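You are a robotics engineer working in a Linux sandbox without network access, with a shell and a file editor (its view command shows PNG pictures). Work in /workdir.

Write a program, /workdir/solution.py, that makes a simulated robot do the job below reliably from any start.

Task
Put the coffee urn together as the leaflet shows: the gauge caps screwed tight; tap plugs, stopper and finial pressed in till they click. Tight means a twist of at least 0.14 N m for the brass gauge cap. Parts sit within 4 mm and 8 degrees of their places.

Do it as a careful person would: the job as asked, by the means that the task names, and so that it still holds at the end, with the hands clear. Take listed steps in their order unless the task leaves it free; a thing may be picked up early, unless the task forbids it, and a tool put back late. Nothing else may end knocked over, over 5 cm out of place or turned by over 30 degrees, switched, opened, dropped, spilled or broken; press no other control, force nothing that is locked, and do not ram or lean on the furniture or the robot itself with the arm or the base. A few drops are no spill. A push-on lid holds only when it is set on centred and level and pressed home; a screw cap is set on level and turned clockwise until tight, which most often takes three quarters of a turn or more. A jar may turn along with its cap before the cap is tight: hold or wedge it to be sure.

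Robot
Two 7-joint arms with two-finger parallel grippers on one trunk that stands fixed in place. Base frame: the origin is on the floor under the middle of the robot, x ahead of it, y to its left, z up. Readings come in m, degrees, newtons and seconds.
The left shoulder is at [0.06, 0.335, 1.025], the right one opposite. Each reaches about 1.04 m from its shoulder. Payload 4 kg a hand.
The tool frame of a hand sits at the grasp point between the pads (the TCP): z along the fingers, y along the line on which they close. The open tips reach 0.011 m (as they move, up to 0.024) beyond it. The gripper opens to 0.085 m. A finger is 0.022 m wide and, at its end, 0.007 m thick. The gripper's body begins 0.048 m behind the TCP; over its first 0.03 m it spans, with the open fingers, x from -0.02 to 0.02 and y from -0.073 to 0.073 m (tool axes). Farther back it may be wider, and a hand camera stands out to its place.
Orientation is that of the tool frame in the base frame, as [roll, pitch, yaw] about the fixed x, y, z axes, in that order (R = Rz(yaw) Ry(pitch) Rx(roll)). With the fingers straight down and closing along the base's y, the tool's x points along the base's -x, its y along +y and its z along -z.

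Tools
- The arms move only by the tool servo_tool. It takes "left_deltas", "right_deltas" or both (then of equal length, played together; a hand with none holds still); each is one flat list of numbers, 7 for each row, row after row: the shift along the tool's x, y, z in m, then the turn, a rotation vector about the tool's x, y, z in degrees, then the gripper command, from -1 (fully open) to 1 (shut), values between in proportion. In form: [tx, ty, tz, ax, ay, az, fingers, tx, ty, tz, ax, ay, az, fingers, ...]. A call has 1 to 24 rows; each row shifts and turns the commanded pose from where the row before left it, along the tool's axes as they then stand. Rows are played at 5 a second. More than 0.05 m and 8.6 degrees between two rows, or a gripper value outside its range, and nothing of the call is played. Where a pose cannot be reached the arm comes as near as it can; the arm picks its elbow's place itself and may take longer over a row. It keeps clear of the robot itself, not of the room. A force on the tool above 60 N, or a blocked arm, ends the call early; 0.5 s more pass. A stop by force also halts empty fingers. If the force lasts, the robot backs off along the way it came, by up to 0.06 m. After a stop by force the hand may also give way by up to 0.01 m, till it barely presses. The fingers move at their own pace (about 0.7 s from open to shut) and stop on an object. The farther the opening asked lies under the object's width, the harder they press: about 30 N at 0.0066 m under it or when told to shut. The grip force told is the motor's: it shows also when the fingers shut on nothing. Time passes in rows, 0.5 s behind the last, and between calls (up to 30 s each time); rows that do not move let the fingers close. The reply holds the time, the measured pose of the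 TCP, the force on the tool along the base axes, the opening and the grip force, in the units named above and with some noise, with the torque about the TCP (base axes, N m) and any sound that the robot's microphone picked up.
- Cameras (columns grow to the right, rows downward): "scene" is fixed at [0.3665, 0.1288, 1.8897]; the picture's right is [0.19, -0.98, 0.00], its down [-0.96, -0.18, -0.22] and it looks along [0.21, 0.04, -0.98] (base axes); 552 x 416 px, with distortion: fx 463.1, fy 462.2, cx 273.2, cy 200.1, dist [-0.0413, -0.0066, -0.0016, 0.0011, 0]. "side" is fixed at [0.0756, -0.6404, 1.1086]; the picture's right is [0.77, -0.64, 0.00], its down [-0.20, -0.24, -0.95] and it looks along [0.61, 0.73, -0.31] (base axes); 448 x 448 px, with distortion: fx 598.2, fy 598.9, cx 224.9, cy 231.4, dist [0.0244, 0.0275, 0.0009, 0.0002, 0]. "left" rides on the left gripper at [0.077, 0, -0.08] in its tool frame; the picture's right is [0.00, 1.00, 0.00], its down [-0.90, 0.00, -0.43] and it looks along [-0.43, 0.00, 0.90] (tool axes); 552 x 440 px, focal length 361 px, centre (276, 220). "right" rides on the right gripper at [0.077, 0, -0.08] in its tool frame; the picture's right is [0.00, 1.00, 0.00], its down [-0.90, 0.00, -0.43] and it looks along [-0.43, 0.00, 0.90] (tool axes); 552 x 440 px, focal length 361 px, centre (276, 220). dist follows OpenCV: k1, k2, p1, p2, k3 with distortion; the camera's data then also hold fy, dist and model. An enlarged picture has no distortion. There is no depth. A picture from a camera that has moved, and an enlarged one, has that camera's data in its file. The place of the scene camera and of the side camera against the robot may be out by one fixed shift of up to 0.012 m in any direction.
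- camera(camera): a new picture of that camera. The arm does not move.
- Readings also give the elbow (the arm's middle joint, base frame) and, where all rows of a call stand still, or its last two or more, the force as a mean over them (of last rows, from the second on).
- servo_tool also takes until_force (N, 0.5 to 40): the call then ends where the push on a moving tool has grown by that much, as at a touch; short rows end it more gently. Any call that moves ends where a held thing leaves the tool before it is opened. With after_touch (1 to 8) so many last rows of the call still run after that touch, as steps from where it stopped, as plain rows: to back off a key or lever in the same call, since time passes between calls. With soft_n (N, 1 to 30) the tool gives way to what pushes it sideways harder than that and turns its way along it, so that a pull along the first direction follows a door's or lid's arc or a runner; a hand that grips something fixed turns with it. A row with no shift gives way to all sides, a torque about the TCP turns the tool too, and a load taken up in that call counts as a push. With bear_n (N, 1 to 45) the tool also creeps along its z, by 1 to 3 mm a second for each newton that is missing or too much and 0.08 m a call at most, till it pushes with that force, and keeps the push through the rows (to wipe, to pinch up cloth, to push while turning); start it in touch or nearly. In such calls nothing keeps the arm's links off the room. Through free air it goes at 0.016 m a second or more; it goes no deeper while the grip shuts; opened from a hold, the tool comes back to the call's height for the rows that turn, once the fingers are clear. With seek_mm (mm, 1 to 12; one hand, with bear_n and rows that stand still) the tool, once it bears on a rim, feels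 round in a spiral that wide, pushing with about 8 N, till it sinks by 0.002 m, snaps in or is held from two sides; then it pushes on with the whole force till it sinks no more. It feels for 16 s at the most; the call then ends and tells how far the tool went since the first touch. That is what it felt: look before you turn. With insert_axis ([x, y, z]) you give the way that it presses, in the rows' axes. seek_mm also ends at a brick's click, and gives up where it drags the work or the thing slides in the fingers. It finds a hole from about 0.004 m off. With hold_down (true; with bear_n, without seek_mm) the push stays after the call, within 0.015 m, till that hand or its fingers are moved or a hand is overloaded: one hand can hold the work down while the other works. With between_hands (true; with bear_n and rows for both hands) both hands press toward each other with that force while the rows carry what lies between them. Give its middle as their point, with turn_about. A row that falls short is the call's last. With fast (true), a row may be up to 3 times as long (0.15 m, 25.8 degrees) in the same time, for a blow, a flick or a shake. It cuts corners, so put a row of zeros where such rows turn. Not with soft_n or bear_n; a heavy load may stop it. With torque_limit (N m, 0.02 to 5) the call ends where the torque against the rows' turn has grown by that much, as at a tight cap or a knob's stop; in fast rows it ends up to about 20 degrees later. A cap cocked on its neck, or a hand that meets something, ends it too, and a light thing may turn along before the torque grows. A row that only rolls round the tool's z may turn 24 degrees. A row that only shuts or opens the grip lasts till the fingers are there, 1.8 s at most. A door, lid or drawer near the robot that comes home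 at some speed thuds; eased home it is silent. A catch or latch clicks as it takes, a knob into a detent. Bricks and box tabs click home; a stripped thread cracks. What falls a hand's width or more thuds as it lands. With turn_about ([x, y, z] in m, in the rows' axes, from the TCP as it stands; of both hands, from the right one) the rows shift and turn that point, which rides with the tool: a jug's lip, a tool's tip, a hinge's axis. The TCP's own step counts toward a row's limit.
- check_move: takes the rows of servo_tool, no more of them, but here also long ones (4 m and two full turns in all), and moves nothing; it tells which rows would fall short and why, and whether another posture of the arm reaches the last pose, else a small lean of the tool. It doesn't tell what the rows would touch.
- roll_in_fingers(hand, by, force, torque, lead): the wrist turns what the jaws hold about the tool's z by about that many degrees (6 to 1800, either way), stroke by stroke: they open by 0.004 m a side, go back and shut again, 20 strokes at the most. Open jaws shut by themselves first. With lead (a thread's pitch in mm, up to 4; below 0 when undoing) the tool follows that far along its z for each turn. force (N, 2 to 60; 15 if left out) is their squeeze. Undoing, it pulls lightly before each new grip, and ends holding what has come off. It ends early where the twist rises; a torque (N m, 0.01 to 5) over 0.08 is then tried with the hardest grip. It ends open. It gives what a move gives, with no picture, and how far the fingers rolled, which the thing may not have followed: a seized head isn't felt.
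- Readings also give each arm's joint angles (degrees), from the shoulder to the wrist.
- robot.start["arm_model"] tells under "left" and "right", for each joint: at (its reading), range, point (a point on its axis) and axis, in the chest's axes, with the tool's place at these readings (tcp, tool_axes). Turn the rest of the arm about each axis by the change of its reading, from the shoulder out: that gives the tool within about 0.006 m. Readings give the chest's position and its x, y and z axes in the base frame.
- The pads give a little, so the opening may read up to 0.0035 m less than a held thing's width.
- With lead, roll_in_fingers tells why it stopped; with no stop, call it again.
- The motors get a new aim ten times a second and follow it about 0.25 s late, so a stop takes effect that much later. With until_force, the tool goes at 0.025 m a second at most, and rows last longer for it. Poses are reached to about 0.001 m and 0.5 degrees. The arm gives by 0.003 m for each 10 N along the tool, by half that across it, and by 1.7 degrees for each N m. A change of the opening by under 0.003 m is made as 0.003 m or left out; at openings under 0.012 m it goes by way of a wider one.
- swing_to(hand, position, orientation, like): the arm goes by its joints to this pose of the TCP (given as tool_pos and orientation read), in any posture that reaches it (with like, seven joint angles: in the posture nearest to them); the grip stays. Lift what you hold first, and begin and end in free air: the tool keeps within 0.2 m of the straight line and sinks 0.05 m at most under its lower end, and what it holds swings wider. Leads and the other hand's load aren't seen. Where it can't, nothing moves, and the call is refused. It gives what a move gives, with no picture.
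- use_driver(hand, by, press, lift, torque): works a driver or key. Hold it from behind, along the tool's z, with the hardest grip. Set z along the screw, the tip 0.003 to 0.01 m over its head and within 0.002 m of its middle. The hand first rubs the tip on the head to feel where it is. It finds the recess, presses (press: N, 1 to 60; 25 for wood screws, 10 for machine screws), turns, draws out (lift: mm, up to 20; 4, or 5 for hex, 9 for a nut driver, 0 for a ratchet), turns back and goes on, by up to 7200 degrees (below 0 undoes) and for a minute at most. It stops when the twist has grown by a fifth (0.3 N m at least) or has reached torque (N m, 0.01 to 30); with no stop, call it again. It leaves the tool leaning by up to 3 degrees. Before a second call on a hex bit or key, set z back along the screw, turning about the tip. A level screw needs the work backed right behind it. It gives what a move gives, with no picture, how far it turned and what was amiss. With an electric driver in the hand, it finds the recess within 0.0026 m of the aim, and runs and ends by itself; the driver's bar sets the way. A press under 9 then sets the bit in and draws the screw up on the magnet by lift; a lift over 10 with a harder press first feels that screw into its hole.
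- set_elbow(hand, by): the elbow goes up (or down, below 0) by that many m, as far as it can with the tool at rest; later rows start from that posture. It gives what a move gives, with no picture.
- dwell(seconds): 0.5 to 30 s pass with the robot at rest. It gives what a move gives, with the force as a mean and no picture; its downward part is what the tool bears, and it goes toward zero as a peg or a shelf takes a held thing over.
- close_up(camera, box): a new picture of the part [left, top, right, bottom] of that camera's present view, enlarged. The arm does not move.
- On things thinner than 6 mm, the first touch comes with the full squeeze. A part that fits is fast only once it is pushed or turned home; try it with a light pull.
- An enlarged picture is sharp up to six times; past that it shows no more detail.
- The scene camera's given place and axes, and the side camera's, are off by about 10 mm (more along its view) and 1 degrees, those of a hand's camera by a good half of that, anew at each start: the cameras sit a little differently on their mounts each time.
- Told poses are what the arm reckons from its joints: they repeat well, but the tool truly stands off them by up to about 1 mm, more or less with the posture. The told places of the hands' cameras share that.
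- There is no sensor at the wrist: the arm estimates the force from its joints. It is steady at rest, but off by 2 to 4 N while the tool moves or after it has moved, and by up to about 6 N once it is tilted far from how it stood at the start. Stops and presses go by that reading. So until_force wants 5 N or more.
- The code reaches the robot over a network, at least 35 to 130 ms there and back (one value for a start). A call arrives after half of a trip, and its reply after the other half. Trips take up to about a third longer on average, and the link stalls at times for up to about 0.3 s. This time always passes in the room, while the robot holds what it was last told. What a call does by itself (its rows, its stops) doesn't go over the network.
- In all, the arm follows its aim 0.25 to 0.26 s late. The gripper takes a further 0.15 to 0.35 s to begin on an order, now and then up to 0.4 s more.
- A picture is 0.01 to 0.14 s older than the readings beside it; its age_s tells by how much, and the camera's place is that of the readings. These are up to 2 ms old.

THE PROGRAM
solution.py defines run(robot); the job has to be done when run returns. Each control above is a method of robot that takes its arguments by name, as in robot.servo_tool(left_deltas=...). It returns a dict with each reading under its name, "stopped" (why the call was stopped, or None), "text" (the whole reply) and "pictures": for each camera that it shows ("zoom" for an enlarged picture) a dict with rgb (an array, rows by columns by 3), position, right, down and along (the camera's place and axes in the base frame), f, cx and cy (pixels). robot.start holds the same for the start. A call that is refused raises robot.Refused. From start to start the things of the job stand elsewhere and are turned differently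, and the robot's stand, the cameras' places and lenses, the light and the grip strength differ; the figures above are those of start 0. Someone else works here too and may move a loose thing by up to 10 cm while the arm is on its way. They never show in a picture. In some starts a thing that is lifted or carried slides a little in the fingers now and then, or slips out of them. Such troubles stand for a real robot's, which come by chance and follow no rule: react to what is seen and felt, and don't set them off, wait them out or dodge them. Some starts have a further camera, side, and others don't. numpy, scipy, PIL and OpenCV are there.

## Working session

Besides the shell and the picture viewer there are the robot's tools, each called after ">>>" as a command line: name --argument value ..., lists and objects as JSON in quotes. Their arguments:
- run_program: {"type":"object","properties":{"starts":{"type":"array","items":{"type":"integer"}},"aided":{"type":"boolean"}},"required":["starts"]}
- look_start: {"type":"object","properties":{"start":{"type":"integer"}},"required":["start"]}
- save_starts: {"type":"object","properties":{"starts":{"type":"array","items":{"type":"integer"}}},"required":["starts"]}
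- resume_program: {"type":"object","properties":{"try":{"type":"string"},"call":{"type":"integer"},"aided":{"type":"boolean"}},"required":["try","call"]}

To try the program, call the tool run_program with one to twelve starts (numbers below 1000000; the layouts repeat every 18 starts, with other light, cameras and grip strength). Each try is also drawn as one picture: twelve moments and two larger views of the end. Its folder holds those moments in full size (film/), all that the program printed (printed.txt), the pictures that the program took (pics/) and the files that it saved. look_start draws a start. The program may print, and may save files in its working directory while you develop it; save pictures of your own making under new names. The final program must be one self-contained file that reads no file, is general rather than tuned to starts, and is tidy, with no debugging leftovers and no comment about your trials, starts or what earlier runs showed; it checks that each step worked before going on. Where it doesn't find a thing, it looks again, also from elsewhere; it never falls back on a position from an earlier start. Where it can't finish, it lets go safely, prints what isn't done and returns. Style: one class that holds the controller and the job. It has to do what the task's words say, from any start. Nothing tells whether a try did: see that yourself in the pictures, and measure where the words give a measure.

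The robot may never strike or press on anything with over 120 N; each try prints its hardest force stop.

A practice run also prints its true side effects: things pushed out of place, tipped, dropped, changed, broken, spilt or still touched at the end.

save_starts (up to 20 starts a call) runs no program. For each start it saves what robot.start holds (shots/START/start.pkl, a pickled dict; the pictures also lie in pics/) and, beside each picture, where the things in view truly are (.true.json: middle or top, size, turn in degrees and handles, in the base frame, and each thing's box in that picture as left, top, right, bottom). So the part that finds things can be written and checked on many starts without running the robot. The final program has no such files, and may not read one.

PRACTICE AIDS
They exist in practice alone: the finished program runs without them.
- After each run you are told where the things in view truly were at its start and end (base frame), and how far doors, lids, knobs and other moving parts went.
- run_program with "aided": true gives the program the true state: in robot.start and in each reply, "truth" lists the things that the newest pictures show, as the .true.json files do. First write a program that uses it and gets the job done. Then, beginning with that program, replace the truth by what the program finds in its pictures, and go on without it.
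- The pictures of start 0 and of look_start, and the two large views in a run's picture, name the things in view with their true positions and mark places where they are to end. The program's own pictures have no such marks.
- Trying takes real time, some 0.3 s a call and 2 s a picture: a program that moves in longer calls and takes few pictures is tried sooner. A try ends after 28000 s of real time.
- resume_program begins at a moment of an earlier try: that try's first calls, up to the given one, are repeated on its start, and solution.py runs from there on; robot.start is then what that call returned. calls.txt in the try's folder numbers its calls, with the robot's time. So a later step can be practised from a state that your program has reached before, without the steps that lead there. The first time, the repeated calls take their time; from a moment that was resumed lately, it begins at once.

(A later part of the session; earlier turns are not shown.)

>>> run_program --starts '[200,128,134,122,179,159]' --aided true

```text
start 200: the program ran to its end; ended at 1474 s after 973 calls; force stops 0; side effects: urn seal0 is still touched; picture: runs/079_start200/film.png
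truly, at the start (base frame, m): inner coffee pot middle [0.77, 0.292, 0.78], turned -79.0 degrees; brass filter basket middle [0.727, 0.444, 0.75], turned -88.0 degrees; water spreader middle [0.555, 0.441, 0.733], turned -91.0 degrees; domed urn lid middle [0.877, -0.22, 0.765], turned -84.0 degrees; urn drip tray middle [0.545, 0.302, 0.73], turned -88.0 degrees; black drip grid middle [0.646, 0.277, 0.734], turned -91.0 degrees; gauge glass middle [0.637, -0.046, 0.777], turned -85.0 degrees; orange gauge seal middle [0.564, -0.053, 0.724], turned -100.0 degrees; gauge glass middle [0.641, -0.093, 0.777], turned -85.0 degrees; orange gauge seal middle [0.504, -0.082, 0.724], turned -85.0 degrees; brass finial middle [0.714, -0.048, 0.738], turned -71.0 degrees; brass gauge cap middle [0.534, -0.146, 0.734], turned -122.0 degrees; blue tap plug middle [0.645, -0.143, 0.748], turned -85.0 degrees; brass gauge cap middle [0.518, -0.198, 0.734], turned -104.0 degrees; red tap plug middle [0.65, -0.199, 0.748], turned -85.0 degrees; black filler stopper middle [0.572, -0.203, 0.734], turned -105.0 degrees
truly, at the end (base frame, m): inner coffee pot middle [0.77, 0.292, 0.78], turned -79.0 degrees; brass filter basket middle [0.727, 0.444, 0.75], turned -88.0 degrees; water spreader middle [0.555, 0.441, 0.733], turned -91.0 degrees; domed urn lid middle [0.877, -0.22, 0.765], turned -84.0 degrees; urn drip tray middle [0.545, 0.302, 0.73], turned -88.0 degrees; black drip grid middle [0.646, 0.277, 0.734], turned -91.0 degrees; gauge glass middle [0.624, 0.07, 0.875], turned 175.0 degrees; orange gauge seal middle [0.622, 0.149, 0.955], turned -159.0 degrees; gauge glass middle [0.624, 0.149, 0.875], turned 30.0 degrees; orange gauge seal middle [0.6, -0.27, 0.724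], turned -110.0 degrees; brass gauge cap middle [0.534, -0.146, 0.734], turned -122.0 degrees; blue tap plug middle [0.645, -0.143, 0.748], turned -85.0 degrees; brass gauge cap middle [0.518, -0.198, 0.734], turned -104.0 degrees; red tap plug middle [0.65, -0.199, 0.748], turned -85.0 degrees; black filler stopper middle [0.572, -0.203, 0.734], turned -105.0 degrees; steel coffee urn middle [0.662, 0.093, 0.819], turned -90.0 degrees
REC w12n {'gauge': 0, 'err': [-0.1, 0.4], 'e0': [0.2, -0.7], 'ez': np.float64(1.2), 'w': 17.9, 'g': 9.2, 'held': (1, 1), 'free': (0, 0), 'end': (0, 0)}
REC w18 {'gauge': 0, 'err': [-0.4, 0.7], 'e0': [0.4, 0.1], 'ez': np.float64(3.0), 'w': 17.9, 'g': 4.0, 'held': (1, 0), 'free': (0, 0), 'end': (0, 0)}
REC now {'gauge': 1, 'err': [0.3, 0.4], 'e0': [0.5, -0.5], 'ez': np.float64(2.5), 'w': 17.9, 'g': 3.5, 'held': (0, 0), 'free': (0, 0), 'end': (0, 0)}
REC w12 {'gauge': 1, 'err': [0.6, -0.3], 'e0': [-0.2, 0.1], 'ez': np.float64(2.6), 'w': 17.9, 'g': 4.6, 'held': (0, 0), 'free': (0, 0), 'end': (0, 0)}
REC w12n {'gauge': 1, 'err': [-0.2, -0.5], 'e0': [0.5, 0.2], 'ez': np.float64(-0.2), 'w': 17.9, 'g': 8.9, 'held': (3, 3), 'free': (0, 0), 'end': (0, 0)}
REC w18 {'gauge': 1, 'err': [0.6, 0.1], 'e0': [-0.2, 0.2], 'ez': np.float64(1.0), 'w': 18.5, 'g': 7.6, 'held': (1, 6), 'free': (0, 0), 'end': (0, 0)}
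REC now {'gauge': 0, 'err': [-0.0, -0.8], 'e0': [0.2, -0.2], 'ez': np.float64(2.8), 'w': 17.9, 'g': 4.1, 'held': (8, 47), 'free': (7, 55), 'end': (7, 55)}
REC w12 {'gauge': 0, 'err': [-0.2, 0.1], 'e0': [0.0, 0.4], 'ez': np.float64(2.1), 'w': 17.9, 'g': 4.1, 'held': (0, 0), 'free': (0, 0), 'end': (0, 0)}
REC w12n {'gauge': 0, 'err': [0.3, -0.0], 'e0': [0.3, -0.5], 'ez': np.float64(-0.1), 'w': 17.9, 'g': 9.2, 'held': (1, 1), 'free': (0, 0), 'end': (0, 0)}
Traceback (most recent call last):
KeyboardInterrupt: time cap
spent {'servo_tool': (660, 563), 'swing_to': (3, 4), 'check_move': (103, 18), 'camera': (163, 64), 'close_up': (18, 9), 'dwell': (26, 7)} 800 cpu 86

start 128: the program ran to its end; ended at 1531 s after 954 calls; force stops 0; side effects: urn seal1 is still touched; picture: runs/079_start128/film.png
truly, at the start (base frame, m): inner coffee pot middle [0.77, 0.292, 0.78], turned -79.0 degrees; brass filter basket middle [0.727, 0.445, 0.75], turned -88.0 degrees; water spreader middle [0.555, 0.441, 0.733], turned -91.0 degrees; domed urn lid middle [0.877, -0.219, 0.765], turned -84.0 degrees; urn drip tray middle [0.544, 0.302, 0.73], turned -88.0 degrees; black drip grid middle [0.646, 0.277, 0.734], turned -91.0 degrees; gauge glass middle [0.637, -0.046, 0.777], turned -85.0 degrees; orange gauge seal middle [0.564, -0.053, 0.724], turned -100.0 degrees; gauge glass middle [0.641, -0.093, 0.777], turned -85.0 degrees; orange gauge seal middle [0.504, -0.082, 0.724], turned -85.0 degrees; brass finial middle [0.714, -0.047, 0.738], turned -71.0 degrees; brass gauge cap middle [0.534, -0.146, 0.734], turned -122.0 degrees; blue tap plug middle [0.645, -0.143, 0.748], turned -85.0 degrees; brass gauge cap middle [0.518, -0.198, 0.734],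 turned -104.0 degrees; red tap plug middle [0.65, -0.198, 0.748], turned -85.0 degrees; black filler stopper middle [0.572, -0.202, 0.734], turned -105.0 degrees
truly, at the end (base frame, m): inner coffee pot middle [0.77, 0.292, 0.78], turned -79.0 degrees; brass filter basket middle [0.727, 0.445, 0.75], turned -88.0 degrees; water spreader middle [0.555, 0.441, 0.733], turned -91.0 degrees; domed urn lid middle [0.877, -0.219, 0.765], turned -84.0 degrees; urn drip tray middle [0.544, 0.302, 0.73], turned -88.0 degrees; black drip grid middle [0.646, 0.277, 0.734], turned -91.0 degrees; gauge glass middle [0.623, 0.07, 0.875], turned 102.0 degrees; orange gauge seal middle [0.625, 0.146, 0.927], turned -135.0 degrees; gauge glass middle [0.623, 0.15, 0.875], turned -151.0 degrees; orange gauge seal middle [0.622, 0.149, 0.957], turned -61.0 degrees; brass finial middle [0.714, -0.047, 0.738], turned -71.0 degrees; brass gauge cap middle [0.534, -0.146, 0.734], turned -122.0 degrees; blue tap plug middle [0.645, -0.143, 0.748], turned -85.0 degrees; brass gauge cap middle [0.518, -0.198, 0.734], turned -104.0 degrees; red tap plug middle [0.65, -0.198, 0.748], turned -85.0 degrees; black filler stopper middle [0.572, -0.202, 0.734], turned -105.0 degrees
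REC w12n {'gauge': 0, 'err': [-0.6, -0.1], 'e0': [-0.1, 0.1], 'ez': np.float64(1.8), 'w': 18.2, 'g': 10.1, 'held': (5, 9), 'free': (4, 8), 'end': (4, 8)}
REC w18 {'gauge': 0, 'err': [0.6, -0.2], 'e0': [-0.2, 0.1], 'ez': np.float64(2.2), 'w': 18.2, 'g': 7.1, 'held': (1, 0), 'free': (0, 0), 'end': (0, 0)}
REC now {'gauge': 1, 'err': [-0.8, 0.8], 'e0': [-0.2, 0.3], 'ez': np.float64(1.3), 'w': 18.5, 'g': 6.5, 'held': (1, 1), 'free': (0, 0), 'end': (0, 0)}
REC w12 {'gauge': 1, 'err': [0.0, 0.6], 'e0': [-0.2, -0.7], 'ez': np.float64(0.5), 'w': 18.5, 'g': 5.3, 'held': (1, 3), 'free': (0, 0), 'end': (0, 0)}
REC w12n {'gauge': 1, 'err': [-0.8, 0.4], 'e0': [-0.1, -0.2], 'ez': np.float64(3.8), 'w': 17.5, 'g': 5.5, 'held': (12, 10), 'free': (8, 37), 'end': (8, 37)}
REC w18 {'gauge': 1, 'err': [-0.2, -0.2], 'e0': [0.4, 0.4], 'ez': np.float64(5.1), 'w': 18.2, 'g': 7.6, 'held': (2, 4), 'free': (0, 0), 'end': (0, 0)}
REC now {'gauge': 0, 'err': [-0.4, -0.4], 'e0': [0.4, 0.3], 'ez': np.float64(0.9), 'w': 18.5, 'g': 5.9, 'held': (4, 6), 'free': (0, 0), 'end': (0, 0)}
REC w12 {'gauge': 0, 'err': [0.3, -1.3], 'e0': [-0.4, -0.4], 'ez': np.float64(7.5), 'w': 17.5, 'g': 4.3, 'held': (8, 50), 'free': (8, 48), 'end': (8, 48)}
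TROUBLE the seal has slipped out of the fingers
Traceback (most recent call last):
KeyboardInterrupt: time cap
spent {'servo_tool': (646, 570), 'swing_to': (3, 4), 'check_move': (99, 18), 'camera': (161, 69), 'close_up': (18, 9), 'dwell': (27, 7)} 801 cpu 83

start 134: the program ran to its end; ended at 1466 s after 964 calls; force stops 0; side effects: urn seal1 is still touched; picture: runs/079_start134/film.png
truly, at the start (base frame, m): inner coffee pot middle [0.823, 0.293, 0.78], turned -86.0 degrees; brass filter basket middle [0.755, 0.476, 0.75], turned -88.0 degrees; water spreader middle [0.562, 0.452, 0.733], turned -114.0 degrees; domed urn lid middle [0.835, -0.16, 0.765], turned -78.0 degrees; urn drip tray middle [0.546, 0.305, 0.73], turned -85.0 degrees; black drip grid middle [0.693, 0.281, 0.734], turned -101.0 degrees; gauge glass middle [0.626, -0.119, 0.777], turned -87.0 degrees; orange gauge seal middle [0.51, -0.063, 0.724], turned -103.0 degrees; gauge glass middle [0.629, -0.166, 0.777], turned -87.0 degrees; orange gauge seal middle [0.596, -0.05, 0.724], turned -78.0 degrees; brass finial middle [0.726, -0.046, 0.738], turned -88.0 degrees; brass gauge cap middle [0.673, -0.045, 0.734], turned -116.0 degrees; blue tap plug middle [0.631, -0.216, 0.748], turned -87.0 degrees; brass gauge cap middle [0.534, -0.138, 0.734], turned -62.0 degrees; red tap plug middle [0.635, -0.272, 0.748], turned -87.0 degrees; black filler stopper middle [0.519, -0.238, 0.734], turned -110.0 degrees
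truly, at the end (base frame, m): inner coffee pot middle [0.823, 0.293, 0.78], turned -86.0 degrees; brass filter basket middle [0.755, 0.476, 0.75], turned -88.0 degrees; water spreader middle [0.562, 0.452, 0.733], turned -114.0 degrees; domed urn lid middle [0.835, -0.16, 0.765], turned -78.0 degrees; urn drip tray middle [0.546, 0.305, 0.73], turned -85.0 degrees; black drip grid middle [0.693, 0.281, 0.734], turned -101.0 degrees; gauge glass middle [0.624, 0.07, 0.875], turned -177.0 degrees; orange gauge seal middle [0.563, -0.189, 0.724], turned -115.0 degrees; gauge glass middle [0.623, 0.15, 0.876], turned 148.0 degrees; orange gauge seal middle [0.623, 0.149, 0.928], turned -32.0 degrees; brass finial middle [0.726, -0.046, 0.738], turned -88.0 degrees; brass gauge cap middle [0.673, -0.045, 0.734], turned -116.0 degrees; blue tap plug middle [0.631, -0.216, 0.748], turned -87.0 degrees; brass gauge cap middle [0.534, -0.138, 0.734], turned -62.0 degrees; red tap plug middle [0.635, -0.272, 0.748], turned -87.0 degrees; black filler stopper middle [0.519, -0.238, 0.734], turned -110.0 degrees
REC w12 {'gauge': 0, 'err': [0.5, -0.5], 'e0': [-0.5, 0.4], 'ez': np.float64(3.2), 'w': 17.9, 'g': 7.8, 'held': (1, 0), 'free': (0, 0), 'end': (0, 0)}
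REC w12n {'gauge': 0, 'err': [0.6, -0.4], 'e0': [0.2, -0.0], 'ez': np.float64(0.7), 'w': 17.9, 'g': 15.9, 'held': (4, 3), 'free': (0, 0), 'end': (0, 0)}
REC w18 {'gauge': 0, 'err': [0.4, 0.7], 'e0': [0.0, -0.2], 'ez': np.float64(1.6), 'w': 17.9, 'g': 8.3, 'held': (1, 1), 'free': (0, 0), 'end': (0, 0)}
REC now {'gauge': 1, 'err': [0.6, 0.0], 'e0': [0.9, 0.1], 'ez': np.float64(-0.5), 'w': 17.6, 'g': 3.3, 'held': (10, 8), 'free': (8, 16), 'end': (8, 16)}
REC w12 {'gauge': 1, 'err': [-0.1, 0.1], 'e0': [0.5, -0.6], 'ez': np.float64(0.9), 'w': 17.9, 'g': 8.6, 'held': (1, 5), 'free': (0, 0), 'end': (0, 0)}
REC w12n {'gauge': 1, 'err': [0.1, -0.1], 'e0': [0.7, -0.0], 'ez': np.float64(-0.3), 'w': 17.9, 'g': 13.0, 'held': (2, 3), 'free': (0, 0), 'end': (0, 0)}
REC w18 {'gauge': 1, 'err': [0.1, -0.1], 'e0': [-0.2, -0.6], 'ez': np.float64(2.9), 'w': 17.9, 'g': 5.7, 'held': (0, 0), 'free': (0, 0), 'end': (0, 0)}
REC now {'gauge': 0, 'err': [0.0, 0.1], 'e0': [0.7, 0.3], 'ez': np.float64(2.9), 'w': 18.2, 'g': 8.2, 'held': (1, 0), 'free': (0, 0), 'end': (0, 0)}
REC w12 {'gauge': 0, 'err': [0.5, -0.5], 'e0': [-0.1, -0.5], 'ez': np.float64(-1.8), 'w': 18.9, 'g': 10.7, 'held': (1, 0), 'free': (0, 0), 'end': (0, 0)}
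Traceback (most recent call last):
KeyboardInterrupt: time cap
spent {'servo_tool': (654, 564), 'swing_to': (3, 4), 'check_move': (100, 19), 'camera': (162, 66), 'close_up': (19, 9), 'dwell': (26, 6)} 802 cpu 88

start 122: the program ran to its end; ended at 1513 s after 1011 calls; force stops 0; side effects: none; picture: runs/079_start122/film.png
truly, at the start (base frame, m): inner coffee pot middle [0.762, 0.295, 0.78], turned -90.0 degrees; brass filter basket middle [0.752, 0.499, 0.75], turned -68.0 degrees; water spreader middle [0.549, 0.443, 0.733], turned -76.0 degrees; domed urn lid middle [0.891, -0.103, 0.765], turned -94.0 degrees; urn drip tray middle [0.542, 0.287, 0.73], turned -83.0 degrees; black drip grid middle [0.637, 0.289, 0.734], turned -90.0 degrees; gauge glass middle [0.643, -0.128, 0.777], turned -89.0 degrees; orange gauge seal middle [0.527, -0.039, 0.724], turned -84.0 degrees; gauge glass middle [0.644, -0.175, 0.777], turned -89.0 degrees; orange gauge seal middle [0.621, -0.056, 0.724], turned -87.0 degrees; brass finial middle [0.722, -0.106, 0.738], turned -95.0 degrees; brass gauge cap middle [0.587, -0.164, 0.734], turned -102.0 degrees; blue tap plug middle [0.644, -0.225, 0.748], turned -89.0 degrees; brass gauge cap middle [0.563, -0.223, 0.734], turned -106.0 degrees; red tap plug middle [0.645, -0.281, 0.748], turned -89.0 degrees; black filler stopper middle [0.525, -0.293, 0.734], turned -124.0 degrees
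truly, at the end (base frame, m): inner coffee pot middle [0.762, 0.295, 0.78], turned -90.0 degrees; brass filter basket middle [0.752, 0.499, 0.75], turned -68.0 degrees; water spreader middle [0.549, 0.443, 0.733], turned -76.0 degrees; domed urn lid middle [0.891, -0.103, 0.765], turned -94.0 degrees; urn drip tray middle [0.542, 0.287, 0.73], turned -83.0 degrees; black drip grid middle [0.637, 0.289, 0.734], turned -90.0 degrees; gauge glass middle [0.623, 0.069, 0.875], turned 82.0 degrees; orange gauge seal middle [0.644, 0.172, 0.728], turned -52.0 degrees; gauge glass middle [0.623, 0.15, 0.875], turned 163.0 degrees; orange gauge seal middle [0.561, -0.048, 0.724], turned 153.0 degrees; brass finial middle [0.722, -0.106, 0.738], turned -95.0 degrees; brass gauge cap middle [0.587, -0.164, 0.734], turned -102.0 degrees; blue tap plug middle [0.644, -0.225, 0.748], turned -89.0 degrees; brass gauge cap middle [0.563, -0.223, 0.734], turned -106.0 degrees; red tap plug middle [0.645, -0.281, 0.748], turned -89.0 degrees; black filler stopper middle [0.525, -0.293, 0.734], turned -124.0 degrees
REC now {'gauge': 1, 'err': [0.1, 0.4], 'e0': [0.2, 0.3], 'ez': np.float64(-0.2), 'w': 18.9, 'g': 7.1, 'held': (1, 2), 'free': (0, 0), 'end': (0, 0)}
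REC w12 {'gauge': 1, 'err': [-0.0, 0.6], 'e0': [-0.0, -0.0], 'ez': np.float64(-0.5), 'w': 18.0, 'g': 9.2, 'held': (2, 1), 'free': (0, 0), 'end': (0, 0)}
REC w12n {'gauge': 1, 'err': [-0.1, 0.2], 'e0': [0.2, -0.2], 'ez': np.float64(3.5), 'w': 16.5, 'g': 6.2, 'held': (9, 2), 'free': (0, 0), 'end': (0, 0)}
REC w18 {'gauge': 1, 'err': [0.6, -0.3], 'e0': [0.6, 0.0], 'ez': np.float64(3.3), 'w': 18.0, 'g': 8.5, 'held': (1, 0), 'free': (0, 0), 'end': (0, 0)}
REC now {'gauge': 0, 'err': [-0.0, 0.4], 'e0': [-0.5, -0.2], 'ez': np.float64(-0.0), 'w': 18.0, 'g': 6.2, 'held': (6, 3), 'free': (0, 0), 'end': (0, 0)}
REC w12 {'gauge': 0, 'err': [0.7, -0.5], 'e0': [0.3, 0.2], 'ez': np.float64(5.1), 'w': 18.9, 'g': 9.4, 'held': (1, 3), 'free': (0, 0), 'end': (0, 0)}
REC w12n {'gauge': 0, 'err': [0.2, -0.4], 'e0': [0.3, -0.5], 'ez': np.float64(5.1), 'w': 18.3, 'g': 12.3, 'held': (1, 7), 'free': (0, 0), 'end': (0, 0)}
REC w18 {'gauge': 0, 'err': [0.7, 0.4], 'e0': [0.2, -0.4], 'ez': np.float64(3.2), 'w': 18.0, 'g': 5.1, 'held': (0, 0), 'free': (0, 0), 'end': (0, 0)}
REC now {'gauge': 1, 'err': [-0.2, 1.2], 'e0': [0.5, 0.4], 'ez': np.float64(0.4), 'w': 18.3, 'g': 6.7, 'held': (1, 3), 'free': (0, 0), 'end': (0, 0)}
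Traceback (most recent call last):
KeyboardInterrupt: time cap
spent {'servo_tool': (684, 572), 'swing_to': (3, 4), 'check_move': (106, 16), 'camera': (171, 69), 'close_up': (19, 10), 'dwell': (28, 8)} 800 cpu 78

start 179: the program ran to its end; ended at 695 s after 468 calls; force stops 0; side effects: none; picture: runs/079_start179/film.png
truly, at the start (base frame, m): inner coffee pot middle [0.778, 0.317, 0.78], turned -91.0 degrees; brass filter basket middle [0.716, 0.493, 0.75], turned -61.0 degrees; water spreader middle [0.554, 0.478, 0.733], turned -76.0 degrees; domed urn lid middle [0.843, -0.197, 0.765], turned -110.0 degrees; urn drip tray middle [0.542, 0.325, 0.73], turned -88.0 degrees; black drip grid middle [0.643, 0.31, 0.734], turned -90.0 degrees; gauge glass middle [0.644, -0.06, 0.777], turned -89.0 degrees; orange gauge seal middle [0.596, -0.133, 0.724], turned -88.0 degrees; gauge glass middle [0.645, -0.107, 0.777], turned -89.0 degrees; orange gauge seal middle [0.583, -0.041, 0.724], turned -83.0 degrees; brass finial middle [0.707, -0.066, 0.738], turned -97.0 degrees; brass gauge cap middle [0.551, -0.138, 0.734], turned -97.0 degrees; blue tap plug middle [0.646, -0.157, 0.748], turned -89.0 degrees; brass gauge cap middle [0.561, -0.2, 0.734], turned -113.0 degrees; red tap plug middle [0.647, -0.213, 0.748], turned -89.0 degrees; black filler stopper middle [0.661, -0.293, 0.734], turned -103.0 degrees
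truly, at the end (base frame, m): inner coffee pot middle [0.778, 0.317, 0.78], turned -91.0 degrees; brass filter basket middle [0.716, 0.493, 0.75], turned -61.0 degrees; water spreader middle [0.554, 0.478, 0.733], turned -76.0 degrees; domed urn lid middle [0.843, -0.197, 0.765], turned -110.0 degrees; urn drip tray middle [0.542, 0.325, 0.73], turned -88.0 degrees; black drip grid middle [0.643, 0.31, 0.734], turned -90.0 degrees; gauge glass middle [0.623, 0.07, 0.875], turned -118.0 degrees; orange gauge seal middle [0.595, 0.595, 0.729], turned 102.0 degrees; gauge glass middle [0.623, 0.15, 0.875], turned -111.0 degrees; orange gauge seal middle [0.617, 0.206, 0.729], turned -160.0 degrees; brass finial middle [0.707, -0.066, 0.738], turned -97.0 degrees; brass gauge cap middle [0.551, -0.138, 0.734], turned -97.0 degrees; blue tap plug middle [0.646, -0.157, 0.748], turned -89.0 degrees; brass gauge cap middle [0.561, -0.2, 0.734], turned -113.0 degrees; red tap plug middle [0.647, -0.213, 0.748], turned -89.0 degrees; black filler stopper middle [0.661, -0.293, 0.734], turned -103.0 degrees
REC w12n {'gauge': 0, 'err': [-0.1, 0.0], 'e0': [0.3, 0.1], 'ez': np.float64(6.1), 'w': 18.0, 'g': 11.7, 'held': (1, 0), 'free': (0, 0), 'end': (0, 0)}
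REC w18 {'gauge': 0, 'err': [0.8, -0.6], 'e0': [0.1, -0.1], 'ez': np.float64(2.0), 'w': 18.0, 'g': 7.0, 'held': (0, 0), 'free': (0, 0), 'end': (0, 0)}
REC now {'gauge': 1, 'err': [0.2, 0.1], 'e0': [0.1, -0.5], 'ez': np.float64(3.6), 'w': 18.0, 'g': 9.9, 'held': (0, 0), 'free': (0, 0), 'end': (0, 0)}
REC w12 {'gauge': 1, 'err': [-0.6, 0.2], 'e0': [-0.2, 0.5], 'ez': np.float64(3.5), 'w': 18.0, 'g': 7.6, 'held': (0, 0), 'free': (0, 0), 'end': (0, 0)}
REC w12n {'gauge': 1, 'err': [-0.2, 0.5], 'e0': [-0.1, 0.5], 'ez': np.float64(-1.2), 'w': 18.3, 'g': 14.1, 'held': (1, 2), 'free': (0, 0), 'end': (0, 0)}
REC w18 {'gauge': 1, 'err': [0.0, 0.2], 'e0': [0.1, -0.2], 'ez': np.float64(5.3), 'w': 17.1, 'g': 3.6, 'held': (1, 1), 'free': (0, 0), 'end': (0, 0)}
REC now {'gauge': 0, 'err': [-0.0, 0.0], 'e0': [0.7, 0.0], 'ez': np.float64(5.5), 'w': 18.0, 'g': 7.0, 'held': (1, 0), 'free': (0, 0), 'end': (0, 0)}
TROUBLE the seal has slipped out of the fingers
REC w12n {'gauge': 0, 'err': [-0.2, -0.9], 'e0': [0.5, -0.0], 'ez': np.float64(-2.7), 'w': 18.3, 'g': 11.3, 'held': (3, 2), 'free': (0, 0), 'end': (0, 0)}
REC w18 {'gauge': 0, 'err': [-0.1, -0.3], 'e0': [-0.7, 0.2], 'ez': np.float64(0.6), 'w': 17.1, 'g': 0.1, 'held': (-190, 90), 'free': (-190, 90), 'end': (-190, 90)}
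The coffee urn is put together.
spent {'servo_tool': (299, 298), 'swing_to': (5, 7), 'check_move': (52, 10), 'camera': (84, 38), 'close_up': (17, 9), 'dwell': (11, 3)} 468 cpu 53

start 159: the program ran to its end; ended at 964 s after 619 calls; force stops 0; side effects: none; picture: runs/079_start159/film.png
truly, at the start (base frame, m): inner coffee pot middle [0.762, 0.296, 0.78], turned -89.0 degrees; brass filter basket middle [0.718, 0.487, 0.75], turned -88.0 degrees; water spreader middle [0.587, 0.495, 0.733], turned -108.0 degrees; domed urn lid middle [0.851, -0.157, 0.765], turned -94.0 degrees; urn drip tray middle [0.534, 0.289, 0.73], turned -89.0 degrees; black drip grid middle [0.631, 0.282, 0.734], turned -95.0 degrees; gauge glass middle [0.652, -0.136, 0.777], turned -91.0 degrees; orange gauge seal middle [0.559, -0.052, 0.724], turned -97.0 degrees; gauge glass middle [0.652, -0.183, 0.777], turned -91.0 degrees; orange gauge seal middle [0.508, -0.052, 0.724], turned -81.0 degrees; brass finial middle [0.726, -0.089, 0.738], turned -55.0 degrees; brass gauge cap middle [0.608, -0.061, 0.734], turned -73.0 degrees; blue tap plug middle [0.651, -0.233, 0.748], turned -91.0 degrees; brass gauge cap middle [0.589, -0.175, 0.734], turned -110.0 degrees; red tap plug middle [0.65, -0.289, 0.748], turned -91.0 degrees; black filler stopper middle [0.521, -0.273, 0.734], turned -113.0 degrees
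truly, at the end (base frame, m): inner coffee pot middle [0.762, 0.296, 0.78], turned -89.0 degrees; brass filter basket middle [0.718, 0.487, 0.75], turned -88.0 degrees; water spreader middle [0.587, 0.495, 0.733], turned -108.0 degrees; domed urn lid middle [0.851, -0.157, 0.765], turned -94.0 degrees; urn drip tray middle [0.534, 0.289, 0.73], turned -89.0 degrees; black drip grid middle [0.631, 0.282, 0.734], turned -95.0 degrees; gauge glass middle [0.623, 0.07, 0.875], turned 180.0 degrees; orange gauge seal middle [0.624, 0.07, 0.927], turned 164.0 degrees; gauge glass middle [0.624, 0.15, 0.875], turned -155.0 degrees; orange gauge seal middle [0.615, 0.101, 0.733], turned 79.0 degrees; brass finial middle [0.726, -0.089, 0.738], turned -55.0 degrees; brass gauge cap middle [0.608, -0.061, 0.734], turned -73.0 degrees; blue tap plug middle [0.651, -0.233, 0.748], turned -91.0 degrees; brass gauge cap middle [0.589, -0.175, 0.734], turned -110.0 degrees; red tap plug middle [0.65, -0.289, 0.748], turned -91.0 degrees; black filler stopper middle [0.521, -0.273, 0.734], turned -113.0 degrees
REC now {'gauge': 0, 'err': [-0.4, -0.4], 'e0': [-0.2, 0.3], 'ez': np.float64(0.5), 'w': 17.9, 'g': 5.4, 'held': (1, 3), 'free': (0, 0), 'end': (0, 0)}
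REC w12 {'gauge': 0, 'err': [-0.9, -1.4], 'e0': [0.2, -0.4], 'ez': np.float64(4.1), 'w': 19.2, 'g': 6.8, 'held': (6, 64), 'free': (5, 90), 'end': (5, 90)}
TROUBLE the seal has slipped out of the fingers
REC w12n {'gauge': 0, 'err': [0.1, 0.7], 'e0': [0.9, 0.4], 'ez': np.float64(9.1), 'w': 14.1, 'g': 2.6, 'held': (2, 88), 'free': (8, 44), 'end': (8, 44)}
REC w18 {'gauge': 0, 'err': [-1.1, 0.3], 'e0': [-0.3, -0.1], 'ez': np.float64(2.9), 'w': 17.9, 'g': 5.8, 'held': (0, 0), 'free': (0, 0), 'end': (0, 0)}
REC now {'gauge': 1, 'err': [0.1, 0.3], 'e0': [-0.4, -0.0], 'ez': np.float64(1.6), 'w': 17.9, 'g': 4.4, 'held': (0, 0), 'free': (0, 0), 'end': (0, 0)}
REC w12 {'gauge': 1, 'err': [0.3, -0.1], 'e0': [-0.3, -0.6], 'ez': np.float64(5.2), 'w': 17.9, 'g': 3.6, 'held': (1, 0), 'free': (0, 0), 'end': (0, 0)}
REC w12n {'gauge': 1, 'err': [0.2, -0.4], 'e0': [0.9, -0.1], 'ez': np.float64(-0.9), 'w': 18.9, 'g': 12.4, 'held': (0, 0), 'free': (0, 0), 'end': (0, 0)}
REC w18 {'gauge': 1, 'err': [-0.1, 1.0], 'e0': [-0.5, 0.1], 'ez': np.float64(3.2), 'w': 17.9, 'g': 6.0, 'held': (8, 19), 'free': (8, 18), 'end': (8, 18)}
TROUBLE the seal has slipped out of the fingers
The coffee urn is put together.
spent {'servo_tool': (409, 361), 'swing_to': (5, 5), 'check_move': (65, 12), 'camera': (107, 46), 'close_up': (17, 9), 'dwell': (16, 5)} 540 cpu 61
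```

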